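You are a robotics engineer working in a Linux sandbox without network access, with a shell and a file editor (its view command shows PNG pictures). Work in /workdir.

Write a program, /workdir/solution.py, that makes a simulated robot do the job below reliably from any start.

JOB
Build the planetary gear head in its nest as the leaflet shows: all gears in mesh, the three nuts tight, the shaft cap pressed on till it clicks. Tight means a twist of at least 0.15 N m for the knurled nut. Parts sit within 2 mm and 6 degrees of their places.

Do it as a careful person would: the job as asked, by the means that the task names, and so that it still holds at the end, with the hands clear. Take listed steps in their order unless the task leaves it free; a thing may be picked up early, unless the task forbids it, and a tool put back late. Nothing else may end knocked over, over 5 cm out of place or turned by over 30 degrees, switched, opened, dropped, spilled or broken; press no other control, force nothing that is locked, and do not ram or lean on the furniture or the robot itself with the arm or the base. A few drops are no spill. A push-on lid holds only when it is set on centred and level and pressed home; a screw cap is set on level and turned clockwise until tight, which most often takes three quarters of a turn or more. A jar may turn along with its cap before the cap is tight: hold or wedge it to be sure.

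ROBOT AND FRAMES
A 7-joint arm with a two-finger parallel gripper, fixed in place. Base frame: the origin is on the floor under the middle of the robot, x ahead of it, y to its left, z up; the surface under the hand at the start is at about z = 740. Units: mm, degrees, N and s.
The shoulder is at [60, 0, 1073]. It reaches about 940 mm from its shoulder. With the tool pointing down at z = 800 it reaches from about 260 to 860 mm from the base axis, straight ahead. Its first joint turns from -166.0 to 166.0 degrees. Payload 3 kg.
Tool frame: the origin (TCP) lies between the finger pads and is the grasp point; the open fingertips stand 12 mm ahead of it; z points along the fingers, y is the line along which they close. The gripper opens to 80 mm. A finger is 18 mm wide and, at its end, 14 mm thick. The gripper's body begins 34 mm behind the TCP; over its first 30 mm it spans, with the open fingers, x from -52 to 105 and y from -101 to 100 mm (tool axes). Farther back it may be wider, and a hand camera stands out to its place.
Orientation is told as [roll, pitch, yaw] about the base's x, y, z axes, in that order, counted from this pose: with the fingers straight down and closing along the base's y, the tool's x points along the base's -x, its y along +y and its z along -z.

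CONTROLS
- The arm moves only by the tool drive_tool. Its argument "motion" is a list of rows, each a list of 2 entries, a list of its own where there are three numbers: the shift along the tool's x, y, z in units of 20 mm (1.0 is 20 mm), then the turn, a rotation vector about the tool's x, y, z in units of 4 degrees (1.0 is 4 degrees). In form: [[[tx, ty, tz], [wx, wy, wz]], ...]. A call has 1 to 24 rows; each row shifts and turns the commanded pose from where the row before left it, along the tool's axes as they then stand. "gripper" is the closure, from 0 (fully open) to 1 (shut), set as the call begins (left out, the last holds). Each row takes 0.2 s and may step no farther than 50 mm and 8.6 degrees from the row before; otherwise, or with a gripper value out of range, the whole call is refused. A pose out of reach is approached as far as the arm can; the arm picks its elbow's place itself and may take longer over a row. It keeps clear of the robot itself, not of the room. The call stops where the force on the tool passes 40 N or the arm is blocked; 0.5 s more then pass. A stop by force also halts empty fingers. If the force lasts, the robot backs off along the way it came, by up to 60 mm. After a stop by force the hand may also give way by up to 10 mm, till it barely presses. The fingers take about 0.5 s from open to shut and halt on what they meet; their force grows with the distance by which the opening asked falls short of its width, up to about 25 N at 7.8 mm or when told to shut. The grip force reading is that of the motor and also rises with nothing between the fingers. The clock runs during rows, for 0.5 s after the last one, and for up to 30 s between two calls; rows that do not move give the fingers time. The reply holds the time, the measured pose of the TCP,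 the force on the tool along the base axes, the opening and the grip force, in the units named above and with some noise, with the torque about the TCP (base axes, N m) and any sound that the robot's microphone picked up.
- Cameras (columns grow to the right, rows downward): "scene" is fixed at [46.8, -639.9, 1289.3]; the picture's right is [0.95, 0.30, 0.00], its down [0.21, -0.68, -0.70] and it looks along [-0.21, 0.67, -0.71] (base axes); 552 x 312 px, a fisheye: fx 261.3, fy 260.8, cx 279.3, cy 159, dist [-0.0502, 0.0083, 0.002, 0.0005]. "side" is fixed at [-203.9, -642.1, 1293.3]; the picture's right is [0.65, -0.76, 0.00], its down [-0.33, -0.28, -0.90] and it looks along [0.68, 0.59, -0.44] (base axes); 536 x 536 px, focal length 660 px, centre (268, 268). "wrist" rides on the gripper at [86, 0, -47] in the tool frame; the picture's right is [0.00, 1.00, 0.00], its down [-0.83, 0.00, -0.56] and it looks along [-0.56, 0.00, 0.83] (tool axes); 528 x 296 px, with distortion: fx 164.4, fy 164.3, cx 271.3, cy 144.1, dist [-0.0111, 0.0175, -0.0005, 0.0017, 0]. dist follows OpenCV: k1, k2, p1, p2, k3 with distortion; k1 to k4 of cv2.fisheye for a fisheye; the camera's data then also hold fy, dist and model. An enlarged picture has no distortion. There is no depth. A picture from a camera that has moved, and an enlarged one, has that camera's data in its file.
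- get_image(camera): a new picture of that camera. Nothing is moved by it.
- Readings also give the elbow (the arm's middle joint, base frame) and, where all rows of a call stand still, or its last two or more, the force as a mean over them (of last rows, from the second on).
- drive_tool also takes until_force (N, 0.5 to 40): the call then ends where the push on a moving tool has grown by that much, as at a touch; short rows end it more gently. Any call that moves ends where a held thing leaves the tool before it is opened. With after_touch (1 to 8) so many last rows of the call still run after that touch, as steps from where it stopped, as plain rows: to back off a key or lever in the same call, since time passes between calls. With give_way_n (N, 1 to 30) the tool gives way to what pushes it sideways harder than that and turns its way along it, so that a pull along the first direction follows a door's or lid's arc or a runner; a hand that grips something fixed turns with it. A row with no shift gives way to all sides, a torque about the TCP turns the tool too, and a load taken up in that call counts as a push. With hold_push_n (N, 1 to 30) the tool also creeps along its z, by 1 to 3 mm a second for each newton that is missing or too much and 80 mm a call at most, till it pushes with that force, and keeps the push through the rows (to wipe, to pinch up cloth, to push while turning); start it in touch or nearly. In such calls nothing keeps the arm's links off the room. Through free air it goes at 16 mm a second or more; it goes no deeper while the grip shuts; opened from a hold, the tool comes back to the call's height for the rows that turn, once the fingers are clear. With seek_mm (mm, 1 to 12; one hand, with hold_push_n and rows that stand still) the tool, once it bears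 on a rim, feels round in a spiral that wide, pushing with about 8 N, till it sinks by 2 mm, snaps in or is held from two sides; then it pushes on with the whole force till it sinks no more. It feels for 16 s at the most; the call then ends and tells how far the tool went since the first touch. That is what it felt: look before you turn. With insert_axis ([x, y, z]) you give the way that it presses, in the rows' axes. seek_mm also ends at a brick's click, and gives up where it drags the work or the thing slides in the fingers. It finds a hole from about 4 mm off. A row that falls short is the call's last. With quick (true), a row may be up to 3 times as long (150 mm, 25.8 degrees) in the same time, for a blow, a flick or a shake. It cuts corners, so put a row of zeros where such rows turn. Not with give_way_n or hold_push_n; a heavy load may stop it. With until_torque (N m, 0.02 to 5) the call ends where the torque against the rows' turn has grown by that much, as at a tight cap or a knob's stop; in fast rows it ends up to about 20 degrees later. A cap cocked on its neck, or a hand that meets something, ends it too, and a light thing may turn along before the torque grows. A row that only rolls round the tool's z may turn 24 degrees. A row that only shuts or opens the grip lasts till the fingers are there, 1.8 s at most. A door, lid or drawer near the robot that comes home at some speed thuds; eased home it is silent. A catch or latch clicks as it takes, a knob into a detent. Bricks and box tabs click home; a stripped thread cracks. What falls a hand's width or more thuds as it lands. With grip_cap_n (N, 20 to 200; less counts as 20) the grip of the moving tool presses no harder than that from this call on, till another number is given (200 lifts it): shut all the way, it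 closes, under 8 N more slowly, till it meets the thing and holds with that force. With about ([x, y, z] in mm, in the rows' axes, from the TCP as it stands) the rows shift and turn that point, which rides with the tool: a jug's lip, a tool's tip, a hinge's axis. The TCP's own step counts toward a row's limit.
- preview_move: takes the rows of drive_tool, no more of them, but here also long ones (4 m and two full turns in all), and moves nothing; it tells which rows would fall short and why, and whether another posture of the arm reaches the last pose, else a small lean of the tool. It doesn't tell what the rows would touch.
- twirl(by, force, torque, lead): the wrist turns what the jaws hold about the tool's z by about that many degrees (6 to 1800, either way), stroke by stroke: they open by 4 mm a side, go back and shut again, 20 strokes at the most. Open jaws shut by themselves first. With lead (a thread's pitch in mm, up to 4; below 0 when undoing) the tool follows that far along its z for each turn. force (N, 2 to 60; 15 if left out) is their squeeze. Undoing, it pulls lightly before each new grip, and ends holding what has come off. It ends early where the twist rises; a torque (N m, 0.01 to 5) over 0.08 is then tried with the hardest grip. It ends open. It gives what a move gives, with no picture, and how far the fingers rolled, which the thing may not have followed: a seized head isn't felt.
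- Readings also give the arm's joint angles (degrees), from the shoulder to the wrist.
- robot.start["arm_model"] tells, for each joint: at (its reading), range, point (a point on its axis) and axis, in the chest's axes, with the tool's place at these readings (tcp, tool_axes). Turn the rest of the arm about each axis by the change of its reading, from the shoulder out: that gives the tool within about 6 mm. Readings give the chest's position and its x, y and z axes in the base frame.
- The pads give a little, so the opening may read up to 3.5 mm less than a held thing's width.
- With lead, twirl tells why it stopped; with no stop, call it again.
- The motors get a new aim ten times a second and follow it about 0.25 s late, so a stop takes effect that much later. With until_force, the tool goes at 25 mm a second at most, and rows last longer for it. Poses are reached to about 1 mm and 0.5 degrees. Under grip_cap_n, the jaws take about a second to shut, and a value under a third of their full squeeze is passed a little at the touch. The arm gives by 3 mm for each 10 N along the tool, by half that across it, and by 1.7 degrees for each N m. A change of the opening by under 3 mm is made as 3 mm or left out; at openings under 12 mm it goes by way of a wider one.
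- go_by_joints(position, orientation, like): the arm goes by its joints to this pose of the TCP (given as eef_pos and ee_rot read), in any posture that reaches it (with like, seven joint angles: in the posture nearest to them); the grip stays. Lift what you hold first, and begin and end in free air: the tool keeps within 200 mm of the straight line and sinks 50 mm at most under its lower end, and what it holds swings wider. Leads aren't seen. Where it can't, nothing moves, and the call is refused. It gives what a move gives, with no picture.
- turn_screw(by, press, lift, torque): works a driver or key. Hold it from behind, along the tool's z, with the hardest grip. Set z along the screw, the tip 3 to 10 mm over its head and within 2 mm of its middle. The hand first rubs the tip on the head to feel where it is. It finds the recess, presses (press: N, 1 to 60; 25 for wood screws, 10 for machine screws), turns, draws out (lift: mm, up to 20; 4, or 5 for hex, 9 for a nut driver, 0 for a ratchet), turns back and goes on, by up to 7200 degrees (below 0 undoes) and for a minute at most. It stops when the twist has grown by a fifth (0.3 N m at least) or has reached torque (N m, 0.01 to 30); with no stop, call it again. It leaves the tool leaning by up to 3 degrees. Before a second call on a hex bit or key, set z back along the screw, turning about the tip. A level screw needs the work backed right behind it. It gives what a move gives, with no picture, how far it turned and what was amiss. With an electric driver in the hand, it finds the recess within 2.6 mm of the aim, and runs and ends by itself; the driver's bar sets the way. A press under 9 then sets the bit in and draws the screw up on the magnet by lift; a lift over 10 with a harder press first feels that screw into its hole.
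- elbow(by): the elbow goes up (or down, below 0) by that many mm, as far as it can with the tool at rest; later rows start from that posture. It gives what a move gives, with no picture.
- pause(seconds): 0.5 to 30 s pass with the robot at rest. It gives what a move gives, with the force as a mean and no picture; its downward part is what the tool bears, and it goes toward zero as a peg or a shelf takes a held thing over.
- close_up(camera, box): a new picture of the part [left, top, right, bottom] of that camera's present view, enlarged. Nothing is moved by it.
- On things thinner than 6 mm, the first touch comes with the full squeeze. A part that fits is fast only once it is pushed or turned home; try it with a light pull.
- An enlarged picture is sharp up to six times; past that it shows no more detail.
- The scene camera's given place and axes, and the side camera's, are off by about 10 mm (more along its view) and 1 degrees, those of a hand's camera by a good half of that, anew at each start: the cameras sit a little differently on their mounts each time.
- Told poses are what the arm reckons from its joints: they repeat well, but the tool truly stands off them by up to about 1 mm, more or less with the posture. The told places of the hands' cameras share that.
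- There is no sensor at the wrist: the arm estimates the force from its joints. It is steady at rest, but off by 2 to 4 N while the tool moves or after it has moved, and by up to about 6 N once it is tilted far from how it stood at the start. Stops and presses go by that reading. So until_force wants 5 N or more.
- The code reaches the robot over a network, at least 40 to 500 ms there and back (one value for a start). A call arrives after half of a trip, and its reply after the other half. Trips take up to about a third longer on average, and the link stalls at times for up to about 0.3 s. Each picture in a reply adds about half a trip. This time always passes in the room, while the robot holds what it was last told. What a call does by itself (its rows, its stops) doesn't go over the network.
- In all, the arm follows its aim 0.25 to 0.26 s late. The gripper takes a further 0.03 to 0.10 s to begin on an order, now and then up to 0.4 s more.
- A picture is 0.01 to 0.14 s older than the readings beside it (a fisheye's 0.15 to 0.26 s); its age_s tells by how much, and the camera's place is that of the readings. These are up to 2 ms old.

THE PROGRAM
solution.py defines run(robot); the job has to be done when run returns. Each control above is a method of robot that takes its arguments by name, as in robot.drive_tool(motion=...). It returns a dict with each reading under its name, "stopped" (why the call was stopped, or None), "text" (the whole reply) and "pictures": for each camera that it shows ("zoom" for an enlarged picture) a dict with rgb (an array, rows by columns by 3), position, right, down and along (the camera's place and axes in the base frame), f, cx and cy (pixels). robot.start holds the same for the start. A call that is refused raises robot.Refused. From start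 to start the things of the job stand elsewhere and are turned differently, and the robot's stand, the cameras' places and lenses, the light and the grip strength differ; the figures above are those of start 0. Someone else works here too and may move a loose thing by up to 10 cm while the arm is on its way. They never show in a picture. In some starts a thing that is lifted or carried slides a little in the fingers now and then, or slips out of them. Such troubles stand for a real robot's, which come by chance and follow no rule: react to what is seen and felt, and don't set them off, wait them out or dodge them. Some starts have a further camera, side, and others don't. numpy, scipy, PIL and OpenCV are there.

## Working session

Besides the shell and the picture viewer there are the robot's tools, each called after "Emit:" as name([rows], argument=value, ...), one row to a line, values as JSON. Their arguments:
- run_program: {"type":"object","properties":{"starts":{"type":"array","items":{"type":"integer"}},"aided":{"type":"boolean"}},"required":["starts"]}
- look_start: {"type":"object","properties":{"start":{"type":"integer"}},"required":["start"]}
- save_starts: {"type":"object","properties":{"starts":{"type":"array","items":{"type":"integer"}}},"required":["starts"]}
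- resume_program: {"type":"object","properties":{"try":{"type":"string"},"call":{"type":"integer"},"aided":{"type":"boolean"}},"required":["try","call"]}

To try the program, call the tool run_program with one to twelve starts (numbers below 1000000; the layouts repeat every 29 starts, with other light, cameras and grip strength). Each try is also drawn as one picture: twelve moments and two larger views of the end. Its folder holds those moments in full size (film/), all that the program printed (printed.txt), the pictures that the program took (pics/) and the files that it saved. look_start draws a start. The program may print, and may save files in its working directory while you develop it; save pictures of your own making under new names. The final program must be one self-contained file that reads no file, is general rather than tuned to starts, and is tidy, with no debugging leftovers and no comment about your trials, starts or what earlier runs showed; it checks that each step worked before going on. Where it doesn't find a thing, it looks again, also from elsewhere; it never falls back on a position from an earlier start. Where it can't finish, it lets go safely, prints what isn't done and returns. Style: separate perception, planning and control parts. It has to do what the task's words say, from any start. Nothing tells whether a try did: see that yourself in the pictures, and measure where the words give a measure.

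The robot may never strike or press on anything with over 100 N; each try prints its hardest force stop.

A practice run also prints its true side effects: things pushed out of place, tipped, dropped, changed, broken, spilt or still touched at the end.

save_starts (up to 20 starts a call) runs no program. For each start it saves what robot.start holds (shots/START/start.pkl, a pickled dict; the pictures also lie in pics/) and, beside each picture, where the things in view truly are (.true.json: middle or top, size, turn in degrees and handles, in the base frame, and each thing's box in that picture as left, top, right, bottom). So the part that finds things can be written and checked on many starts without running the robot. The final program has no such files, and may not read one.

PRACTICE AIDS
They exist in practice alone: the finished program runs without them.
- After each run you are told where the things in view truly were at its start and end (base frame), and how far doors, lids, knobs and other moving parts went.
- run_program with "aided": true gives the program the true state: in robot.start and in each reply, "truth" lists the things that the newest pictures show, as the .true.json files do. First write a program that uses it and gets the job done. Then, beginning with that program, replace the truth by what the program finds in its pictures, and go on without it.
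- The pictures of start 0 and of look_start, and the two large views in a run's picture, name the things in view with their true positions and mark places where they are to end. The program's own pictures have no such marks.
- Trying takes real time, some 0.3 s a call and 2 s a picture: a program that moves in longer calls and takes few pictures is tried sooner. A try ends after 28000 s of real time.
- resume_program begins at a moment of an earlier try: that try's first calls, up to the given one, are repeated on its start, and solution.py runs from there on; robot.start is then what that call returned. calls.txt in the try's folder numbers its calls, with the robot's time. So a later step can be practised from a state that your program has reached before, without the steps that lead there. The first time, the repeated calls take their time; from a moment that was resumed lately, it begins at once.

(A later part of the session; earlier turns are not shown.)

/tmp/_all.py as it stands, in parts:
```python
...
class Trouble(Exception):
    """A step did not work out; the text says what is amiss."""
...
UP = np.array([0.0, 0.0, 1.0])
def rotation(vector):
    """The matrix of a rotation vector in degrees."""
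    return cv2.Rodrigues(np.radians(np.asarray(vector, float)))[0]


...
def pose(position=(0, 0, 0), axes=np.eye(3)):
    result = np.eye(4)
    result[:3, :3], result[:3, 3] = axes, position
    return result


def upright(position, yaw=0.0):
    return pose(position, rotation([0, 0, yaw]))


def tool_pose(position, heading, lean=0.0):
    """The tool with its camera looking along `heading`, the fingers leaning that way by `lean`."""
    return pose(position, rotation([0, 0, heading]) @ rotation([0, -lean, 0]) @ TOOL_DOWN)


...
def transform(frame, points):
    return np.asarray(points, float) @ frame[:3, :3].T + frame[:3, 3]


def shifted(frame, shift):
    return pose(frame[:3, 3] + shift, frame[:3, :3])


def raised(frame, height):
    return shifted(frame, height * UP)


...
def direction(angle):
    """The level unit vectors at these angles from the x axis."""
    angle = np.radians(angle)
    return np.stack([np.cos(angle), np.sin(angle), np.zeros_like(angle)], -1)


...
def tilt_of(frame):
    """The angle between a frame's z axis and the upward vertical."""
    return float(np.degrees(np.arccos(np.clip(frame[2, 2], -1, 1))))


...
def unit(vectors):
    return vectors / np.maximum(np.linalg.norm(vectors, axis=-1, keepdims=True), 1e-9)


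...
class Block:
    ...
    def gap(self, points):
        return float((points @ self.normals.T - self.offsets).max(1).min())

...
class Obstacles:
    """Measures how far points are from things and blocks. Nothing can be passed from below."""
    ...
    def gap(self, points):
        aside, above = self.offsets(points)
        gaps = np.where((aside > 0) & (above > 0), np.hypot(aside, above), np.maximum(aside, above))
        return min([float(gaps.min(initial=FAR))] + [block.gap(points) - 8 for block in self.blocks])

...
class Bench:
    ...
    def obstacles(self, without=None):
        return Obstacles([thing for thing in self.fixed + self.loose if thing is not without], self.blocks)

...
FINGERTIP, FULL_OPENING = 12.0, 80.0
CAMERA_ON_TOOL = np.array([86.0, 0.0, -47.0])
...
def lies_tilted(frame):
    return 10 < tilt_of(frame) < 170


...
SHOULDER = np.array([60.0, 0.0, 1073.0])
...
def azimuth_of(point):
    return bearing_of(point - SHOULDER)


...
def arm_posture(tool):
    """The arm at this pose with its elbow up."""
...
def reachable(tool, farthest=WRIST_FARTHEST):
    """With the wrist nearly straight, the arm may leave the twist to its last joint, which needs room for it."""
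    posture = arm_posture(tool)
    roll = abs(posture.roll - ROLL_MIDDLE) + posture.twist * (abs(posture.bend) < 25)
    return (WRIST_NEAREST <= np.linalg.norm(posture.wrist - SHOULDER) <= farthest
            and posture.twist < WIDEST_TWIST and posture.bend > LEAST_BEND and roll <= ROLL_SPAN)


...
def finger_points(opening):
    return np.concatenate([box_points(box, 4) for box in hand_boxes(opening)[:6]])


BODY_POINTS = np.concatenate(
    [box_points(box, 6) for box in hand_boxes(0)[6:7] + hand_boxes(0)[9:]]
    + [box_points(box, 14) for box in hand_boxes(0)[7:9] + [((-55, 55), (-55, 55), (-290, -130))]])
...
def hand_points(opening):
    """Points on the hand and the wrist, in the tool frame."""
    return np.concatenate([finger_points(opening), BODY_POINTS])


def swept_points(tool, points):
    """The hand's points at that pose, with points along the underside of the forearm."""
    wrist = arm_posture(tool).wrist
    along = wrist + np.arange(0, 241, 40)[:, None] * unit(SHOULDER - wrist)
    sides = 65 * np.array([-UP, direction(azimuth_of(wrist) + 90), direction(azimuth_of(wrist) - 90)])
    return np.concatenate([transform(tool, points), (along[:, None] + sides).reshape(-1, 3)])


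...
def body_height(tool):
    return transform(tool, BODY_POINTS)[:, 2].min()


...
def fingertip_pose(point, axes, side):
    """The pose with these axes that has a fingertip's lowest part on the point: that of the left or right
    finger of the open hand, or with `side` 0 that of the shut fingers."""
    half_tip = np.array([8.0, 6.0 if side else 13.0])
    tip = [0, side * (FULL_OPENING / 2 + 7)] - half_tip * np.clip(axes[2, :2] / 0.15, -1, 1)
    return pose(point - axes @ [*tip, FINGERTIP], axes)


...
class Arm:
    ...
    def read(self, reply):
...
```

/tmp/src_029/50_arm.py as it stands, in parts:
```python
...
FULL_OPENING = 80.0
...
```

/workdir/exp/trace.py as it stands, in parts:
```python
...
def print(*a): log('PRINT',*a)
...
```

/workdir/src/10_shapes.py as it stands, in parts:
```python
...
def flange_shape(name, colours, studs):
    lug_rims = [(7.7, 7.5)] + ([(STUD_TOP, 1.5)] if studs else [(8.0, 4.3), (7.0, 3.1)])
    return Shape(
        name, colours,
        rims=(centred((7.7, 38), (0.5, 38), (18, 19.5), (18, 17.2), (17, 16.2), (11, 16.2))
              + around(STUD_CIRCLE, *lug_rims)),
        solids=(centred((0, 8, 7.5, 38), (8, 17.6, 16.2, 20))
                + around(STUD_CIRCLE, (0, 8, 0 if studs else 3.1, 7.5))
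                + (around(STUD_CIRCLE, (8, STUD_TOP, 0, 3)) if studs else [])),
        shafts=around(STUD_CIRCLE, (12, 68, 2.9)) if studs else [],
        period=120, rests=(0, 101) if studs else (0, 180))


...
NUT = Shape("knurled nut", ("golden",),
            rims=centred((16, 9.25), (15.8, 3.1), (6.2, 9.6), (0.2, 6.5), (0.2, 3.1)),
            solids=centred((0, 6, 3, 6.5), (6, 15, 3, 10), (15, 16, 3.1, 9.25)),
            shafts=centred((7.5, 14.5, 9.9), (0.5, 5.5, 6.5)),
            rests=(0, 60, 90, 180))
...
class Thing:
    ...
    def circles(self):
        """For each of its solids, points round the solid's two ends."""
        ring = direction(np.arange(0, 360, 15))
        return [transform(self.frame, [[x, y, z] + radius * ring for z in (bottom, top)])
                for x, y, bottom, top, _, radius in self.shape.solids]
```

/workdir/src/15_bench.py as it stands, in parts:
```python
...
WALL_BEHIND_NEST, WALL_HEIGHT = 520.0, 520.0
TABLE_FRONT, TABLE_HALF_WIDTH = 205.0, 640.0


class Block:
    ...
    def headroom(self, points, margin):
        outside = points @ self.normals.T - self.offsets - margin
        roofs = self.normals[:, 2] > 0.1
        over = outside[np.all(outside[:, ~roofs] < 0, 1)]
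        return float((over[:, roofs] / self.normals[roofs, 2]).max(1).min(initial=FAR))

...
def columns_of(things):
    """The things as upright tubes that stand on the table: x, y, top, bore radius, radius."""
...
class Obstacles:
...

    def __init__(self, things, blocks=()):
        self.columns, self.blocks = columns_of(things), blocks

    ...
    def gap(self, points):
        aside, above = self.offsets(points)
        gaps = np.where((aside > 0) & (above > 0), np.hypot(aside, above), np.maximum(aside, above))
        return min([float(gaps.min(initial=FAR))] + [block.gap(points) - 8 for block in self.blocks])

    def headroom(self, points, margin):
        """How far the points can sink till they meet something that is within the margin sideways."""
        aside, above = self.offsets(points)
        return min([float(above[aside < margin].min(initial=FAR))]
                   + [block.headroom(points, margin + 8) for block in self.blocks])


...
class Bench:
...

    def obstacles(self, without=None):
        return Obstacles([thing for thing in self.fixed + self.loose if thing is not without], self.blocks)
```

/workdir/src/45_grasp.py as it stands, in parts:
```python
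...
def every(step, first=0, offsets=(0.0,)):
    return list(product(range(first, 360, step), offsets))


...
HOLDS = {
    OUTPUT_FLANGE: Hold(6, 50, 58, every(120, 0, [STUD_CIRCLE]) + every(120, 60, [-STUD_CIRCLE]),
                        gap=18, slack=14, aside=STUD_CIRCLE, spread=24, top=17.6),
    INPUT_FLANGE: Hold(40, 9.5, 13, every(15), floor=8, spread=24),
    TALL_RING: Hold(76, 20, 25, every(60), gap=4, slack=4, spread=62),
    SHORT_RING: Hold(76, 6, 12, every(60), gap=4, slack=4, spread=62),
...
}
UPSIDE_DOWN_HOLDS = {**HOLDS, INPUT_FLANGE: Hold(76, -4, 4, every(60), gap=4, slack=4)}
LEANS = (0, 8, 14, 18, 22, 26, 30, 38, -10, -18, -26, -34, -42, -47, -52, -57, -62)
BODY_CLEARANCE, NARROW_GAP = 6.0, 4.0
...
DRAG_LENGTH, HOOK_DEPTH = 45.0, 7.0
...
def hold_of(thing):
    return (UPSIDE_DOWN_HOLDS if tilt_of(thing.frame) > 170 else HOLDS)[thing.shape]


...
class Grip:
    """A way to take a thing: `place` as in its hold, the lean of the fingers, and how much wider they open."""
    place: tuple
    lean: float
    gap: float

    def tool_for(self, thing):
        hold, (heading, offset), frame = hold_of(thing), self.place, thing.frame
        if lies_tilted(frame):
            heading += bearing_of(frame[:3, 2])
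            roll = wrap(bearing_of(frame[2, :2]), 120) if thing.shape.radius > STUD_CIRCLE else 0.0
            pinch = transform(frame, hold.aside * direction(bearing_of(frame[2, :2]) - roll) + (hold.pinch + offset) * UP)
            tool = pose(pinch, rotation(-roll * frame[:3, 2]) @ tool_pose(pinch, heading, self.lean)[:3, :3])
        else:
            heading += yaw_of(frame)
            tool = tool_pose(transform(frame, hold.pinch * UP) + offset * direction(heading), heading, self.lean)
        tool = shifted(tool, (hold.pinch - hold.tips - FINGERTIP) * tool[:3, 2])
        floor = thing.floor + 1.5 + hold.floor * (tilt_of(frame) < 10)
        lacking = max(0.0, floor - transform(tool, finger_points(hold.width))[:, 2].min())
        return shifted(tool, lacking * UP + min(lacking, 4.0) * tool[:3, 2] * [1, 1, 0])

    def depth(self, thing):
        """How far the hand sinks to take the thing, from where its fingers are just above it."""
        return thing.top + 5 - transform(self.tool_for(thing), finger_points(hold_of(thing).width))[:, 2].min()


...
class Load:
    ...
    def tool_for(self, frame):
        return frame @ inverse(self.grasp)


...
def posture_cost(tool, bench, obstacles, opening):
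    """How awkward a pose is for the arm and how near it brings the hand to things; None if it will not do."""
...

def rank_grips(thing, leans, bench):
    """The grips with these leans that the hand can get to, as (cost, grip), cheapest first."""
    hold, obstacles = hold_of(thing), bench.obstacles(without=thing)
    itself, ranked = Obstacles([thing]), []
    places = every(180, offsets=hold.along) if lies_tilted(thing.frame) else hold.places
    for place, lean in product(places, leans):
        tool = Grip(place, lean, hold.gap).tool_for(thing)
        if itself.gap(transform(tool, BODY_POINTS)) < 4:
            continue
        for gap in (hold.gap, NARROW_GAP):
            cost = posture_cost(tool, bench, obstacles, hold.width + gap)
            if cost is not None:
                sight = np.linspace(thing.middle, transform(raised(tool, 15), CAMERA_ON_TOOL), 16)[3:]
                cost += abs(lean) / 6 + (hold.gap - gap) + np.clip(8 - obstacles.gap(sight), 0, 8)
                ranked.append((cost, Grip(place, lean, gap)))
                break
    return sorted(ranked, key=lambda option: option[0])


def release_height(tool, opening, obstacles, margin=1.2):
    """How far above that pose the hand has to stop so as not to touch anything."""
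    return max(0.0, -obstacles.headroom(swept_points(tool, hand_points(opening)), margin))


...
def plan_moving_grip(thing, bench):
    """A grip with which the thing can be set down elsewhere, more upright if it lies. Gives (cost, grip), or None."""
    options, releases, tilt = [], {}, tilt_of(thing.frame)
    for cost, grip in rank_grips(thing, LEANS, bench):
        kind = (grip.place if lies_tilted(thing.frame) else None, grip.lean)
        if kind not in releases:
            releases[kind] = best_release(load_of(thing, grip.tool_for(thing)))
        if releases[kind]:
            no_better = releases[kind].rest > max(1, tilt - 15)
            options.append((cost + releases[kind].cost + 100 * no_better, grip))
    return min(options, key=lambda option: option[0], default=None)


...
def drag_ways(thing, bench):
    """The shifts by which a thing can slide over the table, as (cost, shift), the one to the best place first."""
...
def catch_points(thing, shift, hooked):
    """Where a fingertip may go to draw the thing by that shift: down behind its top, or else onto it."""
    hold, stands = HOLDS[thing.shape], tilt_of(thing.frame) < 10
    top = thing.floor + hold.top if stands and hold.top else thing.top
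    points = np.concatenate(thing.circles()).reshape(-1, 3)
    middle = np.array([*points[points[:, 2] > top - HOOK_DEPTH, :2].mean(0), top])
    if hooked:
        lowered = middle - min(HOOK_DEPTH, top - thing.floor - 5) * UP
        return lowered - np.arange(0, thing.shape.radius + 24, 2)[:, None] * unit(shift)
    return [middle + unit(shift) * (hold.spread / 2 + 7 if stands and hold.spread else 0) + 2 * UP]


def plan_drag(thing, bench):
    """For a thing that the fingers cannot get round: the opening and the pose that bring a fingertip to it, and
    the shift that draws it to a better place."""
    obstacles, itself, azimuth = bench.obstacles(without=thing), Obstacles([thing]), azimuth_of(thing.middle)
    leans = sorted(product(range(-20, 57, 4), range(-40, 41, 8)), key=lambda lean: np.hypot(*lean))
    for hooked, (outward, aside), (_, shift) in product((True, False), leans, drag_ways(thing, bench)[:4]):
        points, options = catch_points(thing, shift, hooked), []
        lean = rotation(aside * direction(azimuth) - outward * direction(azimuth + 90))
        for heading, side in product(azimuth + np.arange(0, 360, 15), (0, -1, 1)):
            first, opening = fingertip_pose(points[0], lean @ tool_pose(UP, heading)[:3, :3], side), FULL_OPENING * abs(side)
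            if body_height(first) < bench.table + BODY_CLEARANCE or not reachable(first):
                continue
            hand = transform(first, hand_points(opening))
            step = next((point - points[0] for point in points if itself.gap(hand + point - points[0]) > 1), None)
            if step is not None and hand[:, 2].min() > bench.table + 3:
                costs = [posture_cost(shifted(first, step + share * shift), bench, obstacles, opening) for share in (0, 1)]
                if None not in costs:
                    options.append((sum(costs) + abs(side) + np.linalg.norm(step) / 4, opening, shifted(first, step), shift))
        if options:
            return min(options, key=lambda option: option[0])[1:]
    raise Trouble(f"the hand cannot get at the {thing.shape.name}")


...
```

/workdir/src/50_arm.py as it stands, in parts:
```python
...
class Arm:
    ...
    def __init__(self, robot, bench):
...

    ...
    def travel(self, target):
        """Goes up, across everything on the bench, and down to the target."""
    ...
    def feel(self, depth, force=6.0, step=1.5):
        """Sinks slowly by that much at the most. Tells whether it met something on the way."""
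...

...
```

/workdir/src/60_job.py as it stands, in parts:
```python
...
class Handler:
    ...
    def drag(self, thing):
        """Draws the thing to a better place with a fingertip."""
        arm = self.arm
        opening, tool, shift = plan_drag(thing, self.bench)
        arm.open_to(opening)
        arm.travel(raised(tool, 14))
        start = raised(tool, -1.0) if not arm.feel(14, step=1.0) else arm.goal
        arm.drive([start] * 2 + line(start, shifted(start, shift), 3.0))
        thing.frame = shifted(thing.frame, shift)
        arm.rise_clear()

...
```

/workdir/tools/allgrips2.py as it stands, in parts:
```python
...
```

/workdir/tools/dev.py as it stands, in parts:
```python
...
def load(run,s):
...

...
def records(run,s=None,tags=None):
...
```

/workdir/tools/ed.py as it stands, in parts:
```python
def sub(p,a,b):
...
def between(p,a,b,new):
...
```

```bash
cd /workdir; for f in runs/03[6-9]_start*/out.txt; do if grep -q '^> drag' $f; then echo "## $f"; grep -E '^> drag|identify look_closely|^! drag' $f | grep -A1 '^> drag' | grep -v '^--' | head -12 | cut -c1-150; fi; done
```

```text
## runs/038_start102/out.txt
> drag knurled nut [801.62 459.92 740.20] yaw -0.0 tilt 0.0
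! drag the hand cannot get at the knurled nut
> drag knurled nut [801.59 459.92 740.20] yaw -0.0 tilt 0.0
! drag the hand cannot get at the knurled nut
> drag knurled nut [801.36 459.81 740.20] yaw -0.0 tilt 0.0
! drag the hand cannot get at the knurled nut
> drag knurled nut [801.80 459.52 740.20] yaw -0.0 tilt 0.0
! drag the hand cannot get at the knurled nut
## runs/038_start115/out.txt
> drag input pinion [381.08 549.94 751.36] yaw -135.1 tilt 95.4
! drag the input pinion cannot be felt where it was seen
## runs/038_start92/out.txt
> drag steel planet gear [884.20 -281.75 740.50] yaw -11.6 tilt 0.0
  identify look_closely [ 849.7  -252.36] -> steel planet gear [848.78 -253.07 740.50] yaw -0.0 tilt 0.0
> drag short ring gear [542.97 -238.66 740.50] yaw 47.9 tilt 0.0
  identify look_closely [ 539.11 -195.43] -> short ring gear [536.96 -196.74 740.50] yaw 48.5 tilt 0.0
## runs/038_start95/out.txt
> drag bearing [282.29 475.43 740.40] yaw -0.0 tilt 0.0
  identify look_closely [237.12 475.64] -> bearing [237.75 475.84 740.40] yaw -0.0 tilt 0.0
## runs/039_start118/out.txt
> drag output carrier [513.77 76.57 744.60] yaw 48.8 tilt 63.7
  identify look_closely [503.42 133.95] -> output carrier [497.59 95.39 745.02] yaw -35.7 tilt 64.4
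## runs/039_start124/out.txt
> drag bearing [282.08 474.56 741.00] yaw -0.0 tilt 0.0
  identify look_closely [237.06 474.65] -> bearing [237.75 474.51 741.00] yaw -0.0 tilt 0.0
> drag steel planet gear [245.60 813.55 741.00] yaw -8.1 tilt 0.0
  identify look_closely [211.16 784.58] -> steel planet gear [210.48 784.22 741.00] yaw -8.1 tilt 0.0
## runs/039_start131/out.txt
> drag knurled nut [801.35 459.32 740.60] yaw 0.0 tilt 0.0
! drag the hand cannot get at the knurled nut
> drag knurled nut [802.36 459.36 740.60] yaw -0.0 tilt 0.0
  identify look_closely [793.86 414.85] -> knurled nut [803.86 457.80 746.03] yaw 59.5 tilt 60.6
> drag knurled nut [803.86 457.80 746.03] yaw 59.5 tilt 60.6
  identify look_closely [745.88 185.53] -> knurled nut [745.82 185.36 740.60] yaw 0.0 tilt 0.0
> drag knurled nut [804.01 458.17 745.99] yaw 60.2 tilt 60.9
  identify look_closely [777.21 412.68] -> None
> drag knurled nut [804.22 458.67 745.88] yaw 61.2 tilt 60.7
  identify look_closely [777.53 413.08] -> None
> drag knurled nut [804.46 458.81 746.06] yaw 62.8 tilt 60.8
  identify look_closely [777.83 413.3 ] -> None
```

```bash
cd /workdir; cat > /tmp/t2.py <<'E'
exec(open('/workdir/tools/dev.py').read())
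from scipy.optimize import minimize
R=[r for r in records(39,131,['identify']) if r.shot==96][0]
b=R.bench
t=Thing(NUT,upright([801.4,459.3,740.6],0))
obs=b.obstacles(); az=azimuth_of(t.middle); itself=Obstacles([t])
def margins(x,side,point):
    outward,aside,heading=x
    lean = rotation(aside * direction(az) - outward * direction(az + 90))
    tool=fingertip_pose(point,lean@tool_pose(UP,az+heading)[:3,:3],side); op=80*abs(side)
    p=arm_posture(tool); hand=transform(tool,hand_points(op))
    return np.array([716-np.linalg.norm(p.wrist-SHOULDER),obs.gap(swept_points(tool,hand_points(op)))-2.5,body_height(tool)-b.table-6,(80-p.twist),p.bend+24,150-abs(p.roll+45)-p.twist*(abs(p.bend)<25),itself.gap(hand)-1])
for ang in (None,60,90,120,150):
  for side in (0,-1,1):
    best=[]
    for h in range(0,360,30):
      for o,a in ((30,16),(36,-16),(36,30)):
        def f(x):
            point=t.middle*[1,1,0]+(t.top+2)*UP if ang is None else t.middle*[1,1,0]+(t.top-6)*UP+(12+abs(x[3]))*direction(az+ang)
            return margins(x[:3],side,point)
        x0=np.array([o,a,h,6.]); best.append((-f(x0).min(),x0,f))
    res=[]
    for _,x0,f in sorted(best,key=lambda q:q[0])[:2]:
        r=minimize(lambda x:-f(x).min(),x0,method='Nelder-Mead',options=dict(maxfev=250,initial_simplex=x0+np.vstack([np.zeros(4),np.diag([6,8,12,4])])))
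        res.append((r.fun,r.x,f(r.x)))
    fun,x,m=min(res,key=lambda q:q[0])
    print(ang,side,'margin %.1f'%-fun,x.round(0),m.round(1),flush=True)
E
python3 /tmp/t2.py
```

```text
None 0 margin -0.1 [33. 22. 82.  5.] [-0.1 -0.1 -0.1 40.9 57.6 83.8 -0.1]
None -1 margin 0.5 [ 19.  12. 120.  37.] [11.   0.6  0.6 60.7 62.6 58.6  0.5]
None 1 margin -0.0 [ 42.  31. 115.   3.] [-0.  -0.   0.2 24.9 58.9 40.6 -0. ]
60 0 margin -8.3 [33. 24. 82.  0.] [-8.3 -7.1 -8.3 40.7 61.3 84.8 -2.6]
60 -1 margin -16.6 [ 33.  22. 181.   0.] [-16.6 -16.6 -16.6  41.   61.8 -16.2  -2.5]
60 1 margin -8.4 [ 42.  33. 117.  -0.] [-8.4 -8.4 -8.4 22.1 59.6 36.4 -3.6]
90 0 margin -6.9 [31. 25. 86.  0.] [-6.9 -6.9 -6.9 40.4 64.4 81.7 -1.5]
90 -1 margin -10.9 [ 48.  34. 201.   0.] [-10.9 -10.9 -10.9   7.7  58.9   4.7  -1.8]
90 1 margin -5.4 [45. 25. 95. -0.] [-5.4 -5.4 -5.4 28.4 52.1 61.4 -1.4]
120 0 margin -0.1 [ 33.  48. 225.   1.] [-0.1 -0.1  0.3 10.5 75.9 18.2 -0.1]
120 -1 margin -4.9 [ 51.  35. 245.  -1.] [-4.9 -4.9 -4.8  3.9 57.5 50.4 -3.9]
120 1 margin -2.5 [42. 27. 88.  7.] [-2.5 -2.5 -2.5 28.7 55.5 69.3  2.6]
150 0 margin 3.0 [ 31.  47. 226.   4.] [ 3.1  3.   3.  11.6 76.  20.2  3.4]
150 -1 margin -1.8 [ 49.  39. 228.  15.] [-1.3 -1.8  0.6 -1.8 62.1 39.5  3.8]
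150 1 margin 1.9 [36. 32. 89. 24.] [ 1.9  1.9  1.9 24.4 61.9 65.2 13.8]
```

```bash
cd /workdir; cat > /tmp/t3.py <<'E'
exec(open('/workdir/tools/dev.py').read())
from scipy.optimize import minimize
R=[r for r in records(39,131,['identify']) if r.shot==96][0]
b=R.bench
t=Thing(NUT,upright([801.4,459.3,740.6],0))
obs=b.obstacles(); az=azimuth_of(t.middle); itself=Obstacles([t])
def tool_of(x,roll,past,h):
    lean,heading=x
    tool=tool_pose(t.position+h*UP,az+heading,lean)@pose(axes=rotation([roll,0,0]))
    return shifted(tool,(past-12)*tool[:3,2])
def margins(tool,op=25):
    p=arm_posture(tool); hand=transform(tool,hand_points(op))
    return np.array([716-np.linalg.norm(p.wrist-SHOULDER),obs.gap(swept_points(tool,hand_points(op)))-2.5,body_height(tool)-b.table-6,(80-p.twist),p.bend+24,150-abs(p.roll+45)-p.twist*(abs(p.bend)<25),transform(tool,finger_points(op))[:,2].min()-b.table-1])
for roll in (0,-10,10,-20,20,-28,28):
  for past,h in ((3,14),(3,18)):
    f=lambda x:margins(tool_of(x,roll,past,h))
    c=sorted((-f(x).min(),x) for x in product(range(-70,50,10),range(0,360,15)))
    r=min((minimize(lambda x:-f(x).min(),x0,method='Nelder-Mead',options=dict(maxfev=120,initial_simplex=np.array(x0)+np.vstack([np.zeros(2),np.diag([5,8])]))) for _,x0 in c[:2]),key=lambda r:r.fun)
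    print(roll,past,h,'margin %.1f'%-r.fun,r.x.round(0),f(r.x).round(1),flush=True)
E
python3 /tmp/t3.py; python3 - <<'E'
import json,glob
d=json.load(open(glob.glob('/workdir/shots/15/pics/*scene.true.json')[0]))
for t in (d if isinstance(d,list) else d.get('things',d)): print(t)
E
```

```text
0 3 14 margin -2.9 [-58. 228.] [-2.9 -2.9 -2.9 11.2 70.4 22.5  3.3]
0 3 18 margin -1.1 [-60. 227.] [-1.1 -1.1 -1.1  9.4 70.5 23.3  7.3]
-10 3 14 margin -2.4 [-56. 239.] [-2.4 -2.4 -2.4 13.5 69.7 26.9  0.9]
-10 3 18 margin -0.6 [-58. 239.] [-0.6 -0.6 -0.6 11.6 69.9 27.6  4.9]
10 3 14 margin -4.1 [-57. 217.] [-4.1 -4.1 -4.1 11.6 70.9 16.5  0.9]
10 3 18 margin -2.1 [-59. 216.] [-2.1 -2.1 -2.1 10.2 71.  17.2  5. ]
-20 3 14 margin -4.5 [-55. 253.] [-4.5 -4.5 -4.5 12.6 71.  35.8 -1.6]
-20 3 18 margin -2.3 [-56. 252.] [-2.3 -2.3 -2.3 11.3 70.9 35.3  2.5]
20 3 14 margin -4.4 [-55. 205.] [-4.4 -4.4 -4.4 12.6 71.   8.6 -1.6]
20 3 18 margin -3.2 [-57. 205.] [-3.2 -3.2 -3.2 10.4 71.6 11.   2.6]
-28 3 14 margin -12.9 [-50. 268.] [-12.9 -12.9 -12.9  16.4  75.4  44.   -4. ]
-28 3 18 margin -9.1 [-53. 266.] [-9.1 -9.1 -9.1 13.2 74.6 43.5  0.3]
28 3 14 margin -4.0 [  7. 105.] [-4.  -4.  -4.  60.4 65.2 78.2 -3.1]
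28 3 18 margin -2.2 [14. 96.] [-2.2 -2.2 -2.2 54.7 62.6 83.9  0.1]
{'name': 'output flange', 'centre': [452.0, 588.0, 776.0], 'size': [90.0, 92.0, 72.0], 'yaw': -145.0, 'tilt': 0, 'foot_top_z': [740.0, 813.0], 'box': [285, 102, 304, 123]}
{'name': 'gear head bearing', 'centre': [106.0, 674.0, 745.0], 'size': [32.0, 32.0, 10.0], 'yaw': 73.0, 'tilt': 0, 'foot_top_z': [740.0, 750.0]}
{'name': 'gear head bearing', 'centre': [281.0, 569.0, 745.0], 'size': [32.0, 32.0, 10.0], 'yaw': -9.0, 'tilt': 0, 'foot_top_z': [740.0, 750.0]}
{'name': 'output carrier', 'centre': [393.0, 397.0, 778.0], 'size': [56.0, 56.0, 64.0], 'yaw': -147.0, 'tilt': 0, 'foot_top_z': [746.0, 810.0], 'box': [279, 129, 293, 143]}
{'name': 'stage carrier', 'centre': [569.0, 230.0, 755.0], 'size': [56.0, 56.0, 29.0], 'yaw': -126.0, 'tilt': 0, 'foot_top_z': [740.0, 769.0], 'box': [329, 156, 342, 168]}
{'name': 'tall ring gear', 'centre': [205.0, 744.0, 755.0], 'size': [90.0, 92.0, 31.0], 'yaw': 84.0, 'tilt': 0, 'foot_top_z': [740.0, 771.0], 'box': [233, 98, 250, 111]}
{'name': 'short ring gear', 'centre': [537.0, 443.0, 749.0], 'size': [90.0, 92.0, 19.0], 'yaw': 165.0, 'tilt': 0, 'foot_top_z': [740.0, 759.0], 'box': [305, 127, 325, 142]}
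{'name': 'steel planet gear', 'centre': [82.0, 799.0, 746.0], 'size': [25.0, 25.0, 12.0], 'yaw': -26.0, 'tilt': 0, 'foot_top_z': [740.0, 752.0]}
{'name': 'steel planet gear', 'centre': [31.0, 624.0, 746.0], 'size': [25.0, 25.0, 12.0], 'yaw': -123.0, 'tilt': 0, 'foot_top_z': [740.0, 752.0]}
{'name': 'steel planet gear', 'centre': [185.0, 543.0, 746.0], 'size': [25.0, 25.0, 12.0], 'yaw': 71.0, 'tilt': 0, 'foot_top_z': [740.0, 752.0]}
{'name': 'nylon planet gear', 'centre': [283.0, 495.0, 746.0], 'size': [25.0, 25.0, 12.0], 'yaw': -155.0, 'tilt': 0, 'foot_top_z': [740.0, 752.0]}
{'name': 'nylon planet gear', 'centre': [486.0, 183.0, 746.0], 'size': [25.0, 25.0, 12.0], 'yaw': -109.0, 'tilt': 0, 'foot_top_z': [740.0, 752.0]}
{'name': 'nylon planet gear', 'centre': [414.0, 237.0, 746.0], 'size': [25.0, 25.0, 12.0], 'yaw': 147.0, 'tilt': 0, 'foot_top_z': [740.0, 752.0]}
{'name': 'input pinion', 'centre': [704.0, 167.0, 763.0], 'size': [20.0, 20.0, 47.0], 'yaw': 147.0, 'tilt': 0, 'foot_top_z': [740.0, 787.0]}
{'name': 'input flange', 'centre': [684.0, 333.0, 749.0], 'size': [90.0, 92.0, 18.0], 'yaw': 138.0, 'tilt': 0, 'foot_top_z': [740.0, 758.0], 'box': [343, 142, 363, 155]}
{'name': 'knurled nut', 'centre': [439.0, 354.0, 748.0], 'size': [20.0, 20.0, 16.0], 'yaw': -80.0, 'tilt': 0, 'foot_top_z': [740.0, 756.0]}
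```

```bash
cd /workdir; cat > /tmp/e2.py <<'E'
exec(open('/workdir/tools/ed.py').read())
S,B,G,A,J='/workdir/src/10_shapes.py','/workdir/src/15_bench.py','/workdir/src/45_grasp.py','/workdir/src/50_arm.py','/workdir/src/60_job.py'
sub(S,"rests=(0, 101) if studs else (0, 180))","rests=(0, 101) if studs else (0, 90, 180))")
sub(B,"TABLE_FRONT, TABLE_HALF_WIDTH = 205.0, 640.0\n","TABLE_FRONT, TABLE_HALF_WIDTH = 205.0, 640.0\nBLOCK_MARGIN, CRAMPED_MARGIN = 8.0, 1.5\n")
sub(B,'''    def __init__(self, things, blocks=()):
        self.columns, self.blocks = columns_of(things), blocks''','''    def __init__(self, things, blocks=(), block_margin=BLOCK_MARGIN):
        self.columns, self.blocks, self.block_margin = columns_of(things), blocks, block_margin''')
sub(B,"[block.gap(points) - 8 for","[block.gap(points) - self.block_margin for")
sub(B,"block.headroom(points, margin + 8)","block.headroom(points, margin + self.block_margin)")
sub(B,'''    def obstacles(self, without=None):
        return Obstacles([thing for thing in self.fixed + self.loose if thing is not without], self.blocks)''',
'''    def obstacles(self, without=None, cramped=False):
        things = [thing for thing in self.fixed + self.loose if thing is not without]
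        return Obstacles(things, self.blocks, CRAMPED_MARGIN if cramped else BLOCK_MARGIN)''')
sub(G,"UPSIDE_DOWN_HOLDS = {","FALLEN_HOLDS = {")
sub(G,"(UPSIDE_DOWN_HOLDS if tilt_of(thing.frame) > 170 else HOLDS)[thing.shape]\n",'''(HOLDS if tilt_of(thing.frame) < 10 else FALLEN_HOLDS)[thing.shape]


def slides_well(thing):
    """Whether it follows a fingertip that presses on it, and neither topples nor rolls."""
    return not lies_tilted(thing.frame) and thing.shape.height < 1.5 * thing.shape.radius
''')
sub(G,'''    """A way to take a thing: `place` as in its hold, the lean of the fingers, and how much wider they open."""
    place: tuple
    lean: float
    gap: float
''','''    """A way to take a thing: `place` as in its hold, the lean of the fingers, how much wider they open,
    and how much higher than usual they pinch it."""
    place: tuple
    lean: float
    gap: float
    lift: float = 0.0
''')
sub(G,"tool = shifted(tool, (hold.pinch - hold.tips - FINGERTIP) * tool[:3, 2])","tool = shifted(tool, (hold.pinch - hold.tips - FINGERTIP) * tool[:3, 2] + self.lift * UP)")
between(G,"def rank_grips(thing, leans, bench):","def release_height",'''def rank_grips(thing, leans, bench, cramped=False):
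    """The grips with these leans that the hand can get to, as (cost, grip), cheapest first.
    In a cramped place more headings are tried, and the hand pinches higher and keeps less room."""
    hold, obstacles = hold_of(thing), bench.obstacles(thing, cramped)
    itself, ranked, lift = Obstacles([thing]), [], 3.0 * cramped
    places = every(3) if cramped and not thing.shape.period else hold.places
    for place, lean in product(every(180, offsets=hold.along) if lies_tilted(thing.frame) else places, leans):
        tool = Grip(place, lean, hold.gap, lift).tool_for(thing)
        if itself.gap(transform(tool, BODY_POINTS)) < 4:
            continue
        for gap in (hold.gap, NARROW_GAP):
            cost = posture_cost(tool, bench, obstacles, hold.width + gap)
            if cost is not None:
                sight = np.linspace(thing.middle, transform(raised(tool, 15), CAMERA_ON_TOOL), 16)[3:]
                cost += abs(lean) / 6 + (hold.gap - gap) + np.clip(8 - obstacles.gap(sight), 0, 8)
                ranked.append((cost, Grip(place, lean, gap, lift)))
                break
    return sorted(ranked, key=lambda option: option[0])


''')
sub(G,'''    for cost, grip in rank_grips(thing, LEANS, bench):
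''','''    grips = rank_grips(thing, LEANS, bench)
    if not grips and not slides_well(thing):
        grips = rank_grips(thing, range(-64, 40, 2), bench, cramped=True)
    for cost, grip in grips:
''')
sub(G,"(hold.spread / 2 + 7 if stands and hold.spread else 0) + 2 * UP]","(hold.spread / 2 + 7 if stands and hold.spread else 3)]")
sub(G,'''    for hooked, (outward, aside), (_, shift) in product((True, False), leans, drag_ways(thing, bench)[:4]):
''','''    hooks = (False, True) if slides_well(thing) else (True, False)
    for hooked, (outward, aside), (_, shift) in product(hooks, leans, drag_ways(thing, bench)[:3]):
''')
sub(G,"if itself.gap(hand + point - points[0]) > 1), None)","if itself.gap(hand + point - points[0] + 3 * UP * (not hooked)) > hooked), None)")
sub(J,'''        start = raised(tool, -1.0) if not arm.feel(14, step=1.0) else arm.goal
''','''        start = raised(arm.goal, -1.2) if arm.feel(16, step=1.0) else arm.goal
''')
E
python3 /tmp/e2.py; sed -n '/^def catch_points/,/^def plan_press/p' src/45_grasp.py; python3 tools/chains.py | grep -E 'flange|stage'; python3 tools/allgrips2.py 5 8 15 2
```

```text
def catch_points(thing, shift, hooked):
    """Where a fingertip may go to draw the thing by that shift: down behind its top, or else onto it."""
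    hold, stands = HOLDS[thing.shape], tilt_of(thing.frame) < 10
    top = thing.floor + hold.top if stands and hold.top else thing.top
    points = np.concatenate(thing.circles()).reshape(-1, 3)
    middle = np.array([*points[points[:, 2] > top - HOOK_DEPTH, :2].mean(0), top])
    if hooked:
        lowered = middle - min(HOOK_DEPTH, top - thing.floor - 5) * UP
        return lowered - np.arange(0, thing.shape.radius + 24, 2)[:, None] * unit(shift)
    return [middle + unit(shift) * (hold.spread / 2 + 7 if stands and hold.spread else 3)]


def plan_drag(thing, bench):
    """For a thing that the fingers cannot get round: the opening and the pose that bring a fingertip to it, and
    the shift that draws it to a better place."""
    obstacles, itself, azimuth = bench.obstacles(without=thing), Obstacles([thing]), azimuth_of(thing.middle)
    leans = sorted(product(range(-20, 57, 4), range(-40, 41, 8)), key=lambda lean: np.hypot(*lean))
    hooks = (False, True) if slides_well(thing) else (True, False)
    for hooked, (outward, aside), (_, shift) in product(hooks, leans, drag_ways(thing, bench)[:3]):
        points, options = catch_points(thing, shift, hooked), []
        lean = rotation(aside * direction(azimuth) - outward * direction(azimuth + 90))
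        for heading, side in product(azimuth + np.arange(0, 360, 15), (0, -1, 1)):
            first, opening = fingertip_pose(points[0], lean @ tool_pose(UP, heading)[:3, :3], side), FULL_OPENING * abs(side)
            if body_height(first) < bench.table + BODY_CLEARANCE or not reachable(first):
                continue
            hand = transform(first, hand_points(opening))
            step = next((point - points[0] for point in points if itself.gap(hand + point - points[0] + 3 * UP * (not hooked)) > hooked), None)
            if step is not None and hand[:, 2].min() > bench.table + 3:
                costs = [posture_cost(shifted(first, step + share * shift), bench, obstacles, opening) for share in (0, 1)]
                if None not in costs:
                    options.append((sum(costs) + abs(side) + np.linalg.norm(step) / 4, opening, shifted(first, step), shift))
        if options:
            return min(options, key=lambda option: option[0])[1:]
    raise Trouble(f"the hand cannot get at the {thing.shape.name}")


def plan_press(point, opening, heading, obstacles):
output flange [77] 101 [lean 14, down 87 at tilt 0 +0] 0
stage carrier [88, 98] 36 [lean -18, down 18 at tilt 0 +0] 0
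stage carrier [88, 98] 90 [lean -62, down 24 at tilt 3 +0] 0
stage carrier [88, 98] 180 [lean 22, down 78 at tilt 80 +20] 0
input flange [83, 95] 90 [lean -62, down 19 at tilt 7 +0] 0
input flange [83, 95] 180 [lean 22, down 86 at tilt 72 +20] 0
5 (27s) DRAG steel planet gear open 80 lean 36 heading -197 stretch 715 gap 11.4 body 40; move steel planet gear(0,lean -34->0); DRAG short ring gear open 0 lean 0 heading 26 stretch 439 gap 14.0 body 64; move knurled nut(0,lean 18->0)
8 (51s) DRAG bearing open 80 lean 0 heading -320 stretch 412 gap 18.1 body 55; ROUGH output carrier 29; move output carrier(64,lean 0->0); DRAG steel planet gear open 80 lean 46 heading -127 stretch 714 gap 3.6 body 7; move steel planet gear(0,lean 18->0); move nylon planet gear(0,lean 22->0); move input flange(0,lean 26->0)
15 (52s) move output carrier(0,lean 0->0); move steel planet gear(0,lean 8->0); TROUBLE the hand cannot get at the knurled nut
2 (22s) move bearing(0,lean -10->0); DRAG output carrier open 80 lean 0 heading 42 stretch 302 gap 11.5 body 91; move output carrier(63,lean 26->0); move input pinion(0,lean 8->0)
```

```bash
cd /workdir; cat > /tmp/t4.py <<'E'
exec(open('/workdir/tools/dev.py').read())
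for run,s in ((39,131),(38,102)):
  R=[r for r in records(run,s,['identify'])][-1]
  b=R.bench; b.loose=[]
  t=Thing(NUT,upright([801.5,459.4,b.table],0))
  obs=b.obstacles(None,True); az=azimuth_of(t.middle)
  print(b.blocks[1].offsets-b.blocks[1].normals@t.position)
  def margins(tool,op=24):
    p=arm_posture(tool)
    return np.array([716-np.linalg.norm(p.wrist-SHOULDER),obs.gap(swept_points(tool,hand_points(op)))-2.5,body_height(tool)-b.table-6,(80-p.twist),p.bend+24,150-abs(p.roll+45)-p.twist*(abs(p.bend)<25)])
  for lift in (3,4,5):
    res=sorted(((margins(Grip((h,0),l,4,lift).tool_for(t)),h,l) for h in range(240,280,1) for l in range(-66,-44,1)),key=lambda r:-r[0].min())
    for m,h,l in res[:2]: print(lift,h-az,l,m.round(1))
E
python3 /tmp/t4.py
```

```text
[ 78.59 284.4  143.   475.77 -49.77]
3 224.21950975268655 -56 [ 1.  -0.   0.6 11.4 65.2 21.1]
3 225.21950975268655 -56 [-0.1  0.8  0.6 12.6 66.6 20.4]
4 224.21950975268655 -56 [ 1.2  0.4  1.6 11.3 65.2 21.2]
4 224.21950975268655 -57 [ 1.3  0.7  0.2  9.7 65.4 22.6]
5 224.21950975268655 -57 [ 1.6  1.2  1.2  9.6 65.4 22.7]
5 224.21950975268655 -56 [ 1.4  0.8  2.6 11.2 65.2 21.4]
[ 81.12 284.8  140.4  480.28 -42.28]
3 226.21950975268655 -58 [-0.8 -2.  -2.3 11.5 68.7 20.9]
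3 226.21950975268655 -57 [-0.9 -2.4 -0.8 13.  68.5 19.8]
4 226.21950975268655 -58 [-0.4 -2.  -1.3 11.6 68.7 20.8]
4 227.21950975268655 -58 [-2.1 -0.8 -1.3 11.6 69.8 21.6]
5 226.21950975268655 -59 [-0.4 -1.6 -1.7  9.2 68.6 23.3]
5 227.21950975268655 -59 [-1.7 -0.4 -1.7 10.3 70.  22.6]
```

```bash
cd /workdir; cat >> /tmp/t4.py <<'E'
  tool=Grip((az+225,0),-56,4,4).tool_for(t); P=hand_points(24); W=transform(tool,P); B=b.blocks[1]
  d=W@B.normals.T-B.offsets; i=np.argsort(d.max(1))[:8]
  for k in i: print(P[k].round(),(W[k]-t.position).round(),d[k].round())
E
python3 /tmp/t4.py | tail -24; grep -n -A48 '^def find_leaflet' src/25_find.py
```

```text
5 224.21950975268655 -56 [ 1.4  0.8  2.6 11.2 65.2 21.4]
[ 19. -78. -34.] [-82.  -6.  55.] [   5. -229. -210. -428.    2.]
[ 14. -78. -34.] [-82.  -9.  51.] [   5. -234. -212. -430.    4.]
[  8. -78. -34.] [-83. -12.  46.] [   6. -238. -214. -432.    6.]
[ 19. -72. -34.] [-76.  -7.  55.] [   2. -229. -206. -433.    7.]
[  3. -78. -34.] [-84. -15.  42.] [   6. -243. -217. -434.    8.]
[ 19. -84. -34.] [-87.  -5.  55.] [   8. -229. -213. -423.   -3.]
[ 14. -84. -34.] [-88.  -8.  51.] [   9. -234. -216. -425.   -1.]
[  8. -84. -34.] [-89. -11.  46.] [   9. -238. -218. -427.    1.]
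[ 81.12 284.8  140.4  480.28 -42.28]
3 226.21950975268655 -58 [-0.8 -2.  -2.3 11.5 68.7 20.9]
3 226.21950975268655 -57 [-0.9 -2.4 -0.8 13.  68.5 19.8]
4 226.21950975268655 -58 [-0.4 -2.  -1.3 11.6 68.7 20.8]
4 227.21950975268655 -58 [-2.1 -0.8 -1.3 11.6 69.8 21.6]
5 226.21950975268655 -59 [-0.4 -1.6 -1.7  9.2 68.6 23.3]
5 227.21950975268655 -59 [-1.7 -0.4 -1.7 10.3 70.  22.6]
[ 19. -72. -34.] [-76.  -7.  55.] [  -1. -230. -204. -438.   -0.]
[ 14. -72. -34.] [-76. -10.  51.] [  -0. -234. -206. -440.    2.]
[ 19. -78. -34.] [-82.  -6.  55.] [   3. -230. -207. -433.   -5.]
[ 14. -78. -34.] [-82.  -9.  51.] [   3. -234. -210. -435.   -3.]
[  8. -78. -34.] [-83. -12.  46.] [   3. -239. -212. -437.   -1.]
[  8. -72. -34.] [-77. -13.  46.] [  -0. -239. -208. -441.    3.]
[  3. -78. -34.] [-84. -15.  42.] [   4. -243. -214. -439.    1.]
[ -3. -78. -34.] [-84. -18.  37.] [   4. -248. -217. -440.    2.]
58:def find_leaflet(view, mat, nest):
59-    """The leaflet's stand, from the near edge of the large pale patch behind the nest."""
60-    step = 2.0
61-    xs, ys = np.arange(110, 480, step), np.arange(-420, 420, step)
62-    patch = from_above(view, off_mat(view, mat) > 0.5, plan_grid(nest, xs, ys))
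63-    patch = cv2.morphologyEx(ndimage.binary_fill_holes(patch).astype(np.uint8), cv2.MORPH_OPEN, np.ones((9, 9)))
64-    seen = patch.any(0)
65-    starts = patch[1:] > patch[:-1]
66-    edge = np.array([(xs[row + 1], ys[column]) for row, column in np.argwhere(starts & seen)]).reshape(-1, 2)
67-    best = np.zeros(len(edge), bool)
68-    for angle in np.arange(-30, 30.1, 0.5):
69-        along = edge @ direction(angle)[:2]
70-        counts, bins = np.histogram(along, np.arange(0, 700, 2.0))
71-        near = np.abs(along - bins[ndimage.uniform_filter1d(counts, 3).argmax()] - 1) < 3.5
72-        best = near if near.sum() > best.sum() else best
73-    if best.sum() * step < 200:
74-        return None
75-    slope, offset = np.polyfit(edge[best, 1], edge[best, 0], 1)
76-    foot = nest @ upright([offset, 0, 0], -np.degrees(np.arctan(slope)))
77-    ys = np.arange(-450, 450, step)
78-    face = plan_grid(foot @ pose(axes=rotation([0, LEAFLET_LEAN - 90, 0])), np.arange(14.0, 32.0, 2.0), ys)
79-    strip = from_above(view, off_mat(view, mat) > 0.5, face).mean(0) > 0.5
80-    runs, _ = ndimage.label(strip)
81-    ends = ys[runs == np.bincount(runs[strip]).argmax()][[0, -1]]
82-    half_width = (ends[1] - ends[0]) / 2
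83-    return (foot @ upright([0, ends.mean(), 0]), half_width) if 150 < half_width < 330 else None
84-
85-
86-def paint(mask, thing, project):
87-    """Draws the outline of a thing, filled, into a mask."""
88-    def fill(points, value):
89-        cv2.fillConvexPoly(mask, cv2.convexHull(np.round(points * 8).astype(np.int32)), value, shift=3)
90-
91-    for (*_, bore, radius), ends in zip(thing.shape.solids, thing.circles()):
92-        pixels = np.clip(project(ends), -2000, 3000)
93-        fill(pixels.reshape(-1, 2), 1)
94-        if bore > 20:
95-            middles = pixels.mean(1, keepdims=True)
96-            holes = (middles + (pixels - middles) * bore / radius).astype(np.float32)
97-            area, hole = cv2.intersectConvexConvex(*holes)
98-            if area > 0:
99-                fill(hole.reshape(-1, 2), 0)
100-    return mask
101-
102-
103-def silhouette(view, things, margin=0.0):
104-    """Where the things are in the picture, widened by so many mm."""
105-    covered = np.zeros(view.rgb.shape[:2], bool)
106-    for thing in things:
```

```bash
cd /workdir; cat > /tmp/e3.py <<'E'
exec(open('/workdir/tools/ed.py').read())
S,B,G,A,J='/workdir/src/10_shapes.py','/workdir/src/15_bench.py','/workdir/src/45_grasp.py','/workdir/src/50_arm.py','/workdir/src/60_job.py'
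sub(B,"BLOCK_MARGIN, CRAMPED_MARGIN = 8.0, 1.5\n","BLOCK_MARGIN = 8.0\n")
sub(B,"CRAMPED_MARGIN if cramped else BLOCK_MARGIN","0.0 if cramped else BLOCK_MARGIN")
sub(G,"[], 3.0 * cramped","[], 5.0 * cramped")
sub(G,"places = every(3) if cramped","places = every(2) if cramped")
sub(G,"range(-64, 40, 2), bench, cramped","range(-64, 40), bench, cramped")
sub(G,"        if itself.gap(transform(tool, BODY_POINTS)) < 4:","        if not reachable(tool) or itself.gap(transform(tool, BODY_POINTS)) < 4:")
between(G,"def catch_points(thing, shift, hooked):","def plan_press",'''def catch_points(thing, shift, hooked):
    """Where a fingertip may start from to draw the thing by that shift: low behind its top, or just above it."""
    hold, stands = HOLDS[thing.shape], tilt_of(thing.frame) < 10
    top = thing.floor + hold.top if stands and hold.top else thing.top
    points = np.concatenate(thing.circles()).reshape(-1, 3)
    middle = np.array([*points[points[:, 2] > top - HOOK_DEPTH, :2].mean(0), top])
    if hooked:
        lowered = middle - min(HOOK_DEPTH, top - thing.floor - 7) * UP
        return lowered - np.arange(0, thing.shape.radius + 24, 2)[:, None] * unit(shift)
    return np.array([middle + unit(shift) * (hold.spread / 2 + 7 if stands and hold.spread else 3) + 2 * UP])


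def drag_starts(points, lean, itself, table):
    """The openings and poses with that lean in which a fingertip is at the first of the points that has room."""
    for heading, side in product(azimuth_of(points[0]) + np.arange(0, 360, 15), (0, -1, 1)):
        tool = fingertip_pose(points[0], lean @ tool_pose(UP, heading)[:3, :3], side)
        opening = FULL_OPENING * abs(side)
        hand = transform(tool, hand_points(opening))
        if hand[:, 2].min() > table + 5 and reachable(tool):
            step = next((step for step in points - points[0] if itself.gap(hand + step + UP) > 0.5), None)
            if step is not None:
                yield opening, shifted(tool, step)


def plan_drag(thing, bench):
    """For a thing that the fingers cannot get round: the opening and the pose that bring a fingertip to it, and
    the shift that draws it to a better place."""
    obstacles, itself, azimuth = bench.obstacles(without=thing), Obstacles([thing]), azimuth_of(thing.middle)
    leans = sorted(product(range(-20, 57, 4), range(-40, 41, 8)), key=lambda lean: np.hypot(*lean))
    hooks = (False, True) if slides_well(thing) else (True, False)
    for hooked, (outward, aside), (_, shift) in product(hooks, leans, drag_ways(thing, bench)[:3]):
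        lean, options = rotation(aside * direction(azimuth) - outward * direction(azimuth + 90)), []
        for opening, tool in drag_starts(catch_points(thing, shift, hooked), lean, itself, bench.table):
            costs = [posture_cost(shifted(tool, share * shift - 2 * UP), bench, obstacles, opening) for share in (0, 1)]
            if None not in costs:
                options.append((sum(costs) + opening / FULL_OPENING, opening, tool, shift))
        if options:
            return min(options, key=lambda option: option[0])[1:]
    raise Trouble(f"the hand cannot get at the {thing.shape.name}")


''')
sub(J,'''        arm.travel(raised(tool, 14))
        start = raised(arm.goal, -1.2) if arm.feel(16, step=1.0) else arm.goal
''','''        arm.travel(raised(tool, 12))
        start = raised(arm.goal, -1.2) if arm.feel(12 + (8 if slides_well(thing) else 2), step=1.0) else arm.goal
''')
E
python3 /tmp/e3.py; python3 tools/allgrips2.py 5 8 15 2
```

```text
5 (25s) DRAG steel planet gear open 80 lean 36 heading -197 stretch 714 gap 11.4 body 42; move steel planet gear(0,lean -34->0); DRAG short ring gear open 80 lean 0 heading 41 stretch 407 gap 28.6 body 66; move knurled nut(0,lean 18->0)
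8 (53s) DRAG bearing open 80 lean 0 heading -318 stretch 410 gap 16.3 body 57; ROUGH output carrier 29; move output carrier(64,lean 0->0); DRAG steel planet gear open 80 lean 46 heading -127 stretch 714 gap 3.8 body 9; move steel planet gear(0,lean 18->0); move nylon planet gear(0,lean 22->0); move input flange(0,lean 26->0)
15 (28s) move output carrier(0,lean 0->0); move steel planet gear(0,lean 8->0); move knurled nut(0,lean -57->0)
2 (24s) move bearing(0,lean -10->0); DRAG output carrier open 80 lean 0 heading 59 stretch 295 gap 12.3 body 91; move output carrier(63,lean 26->0); move input pinion(0,lean 8->0)
```

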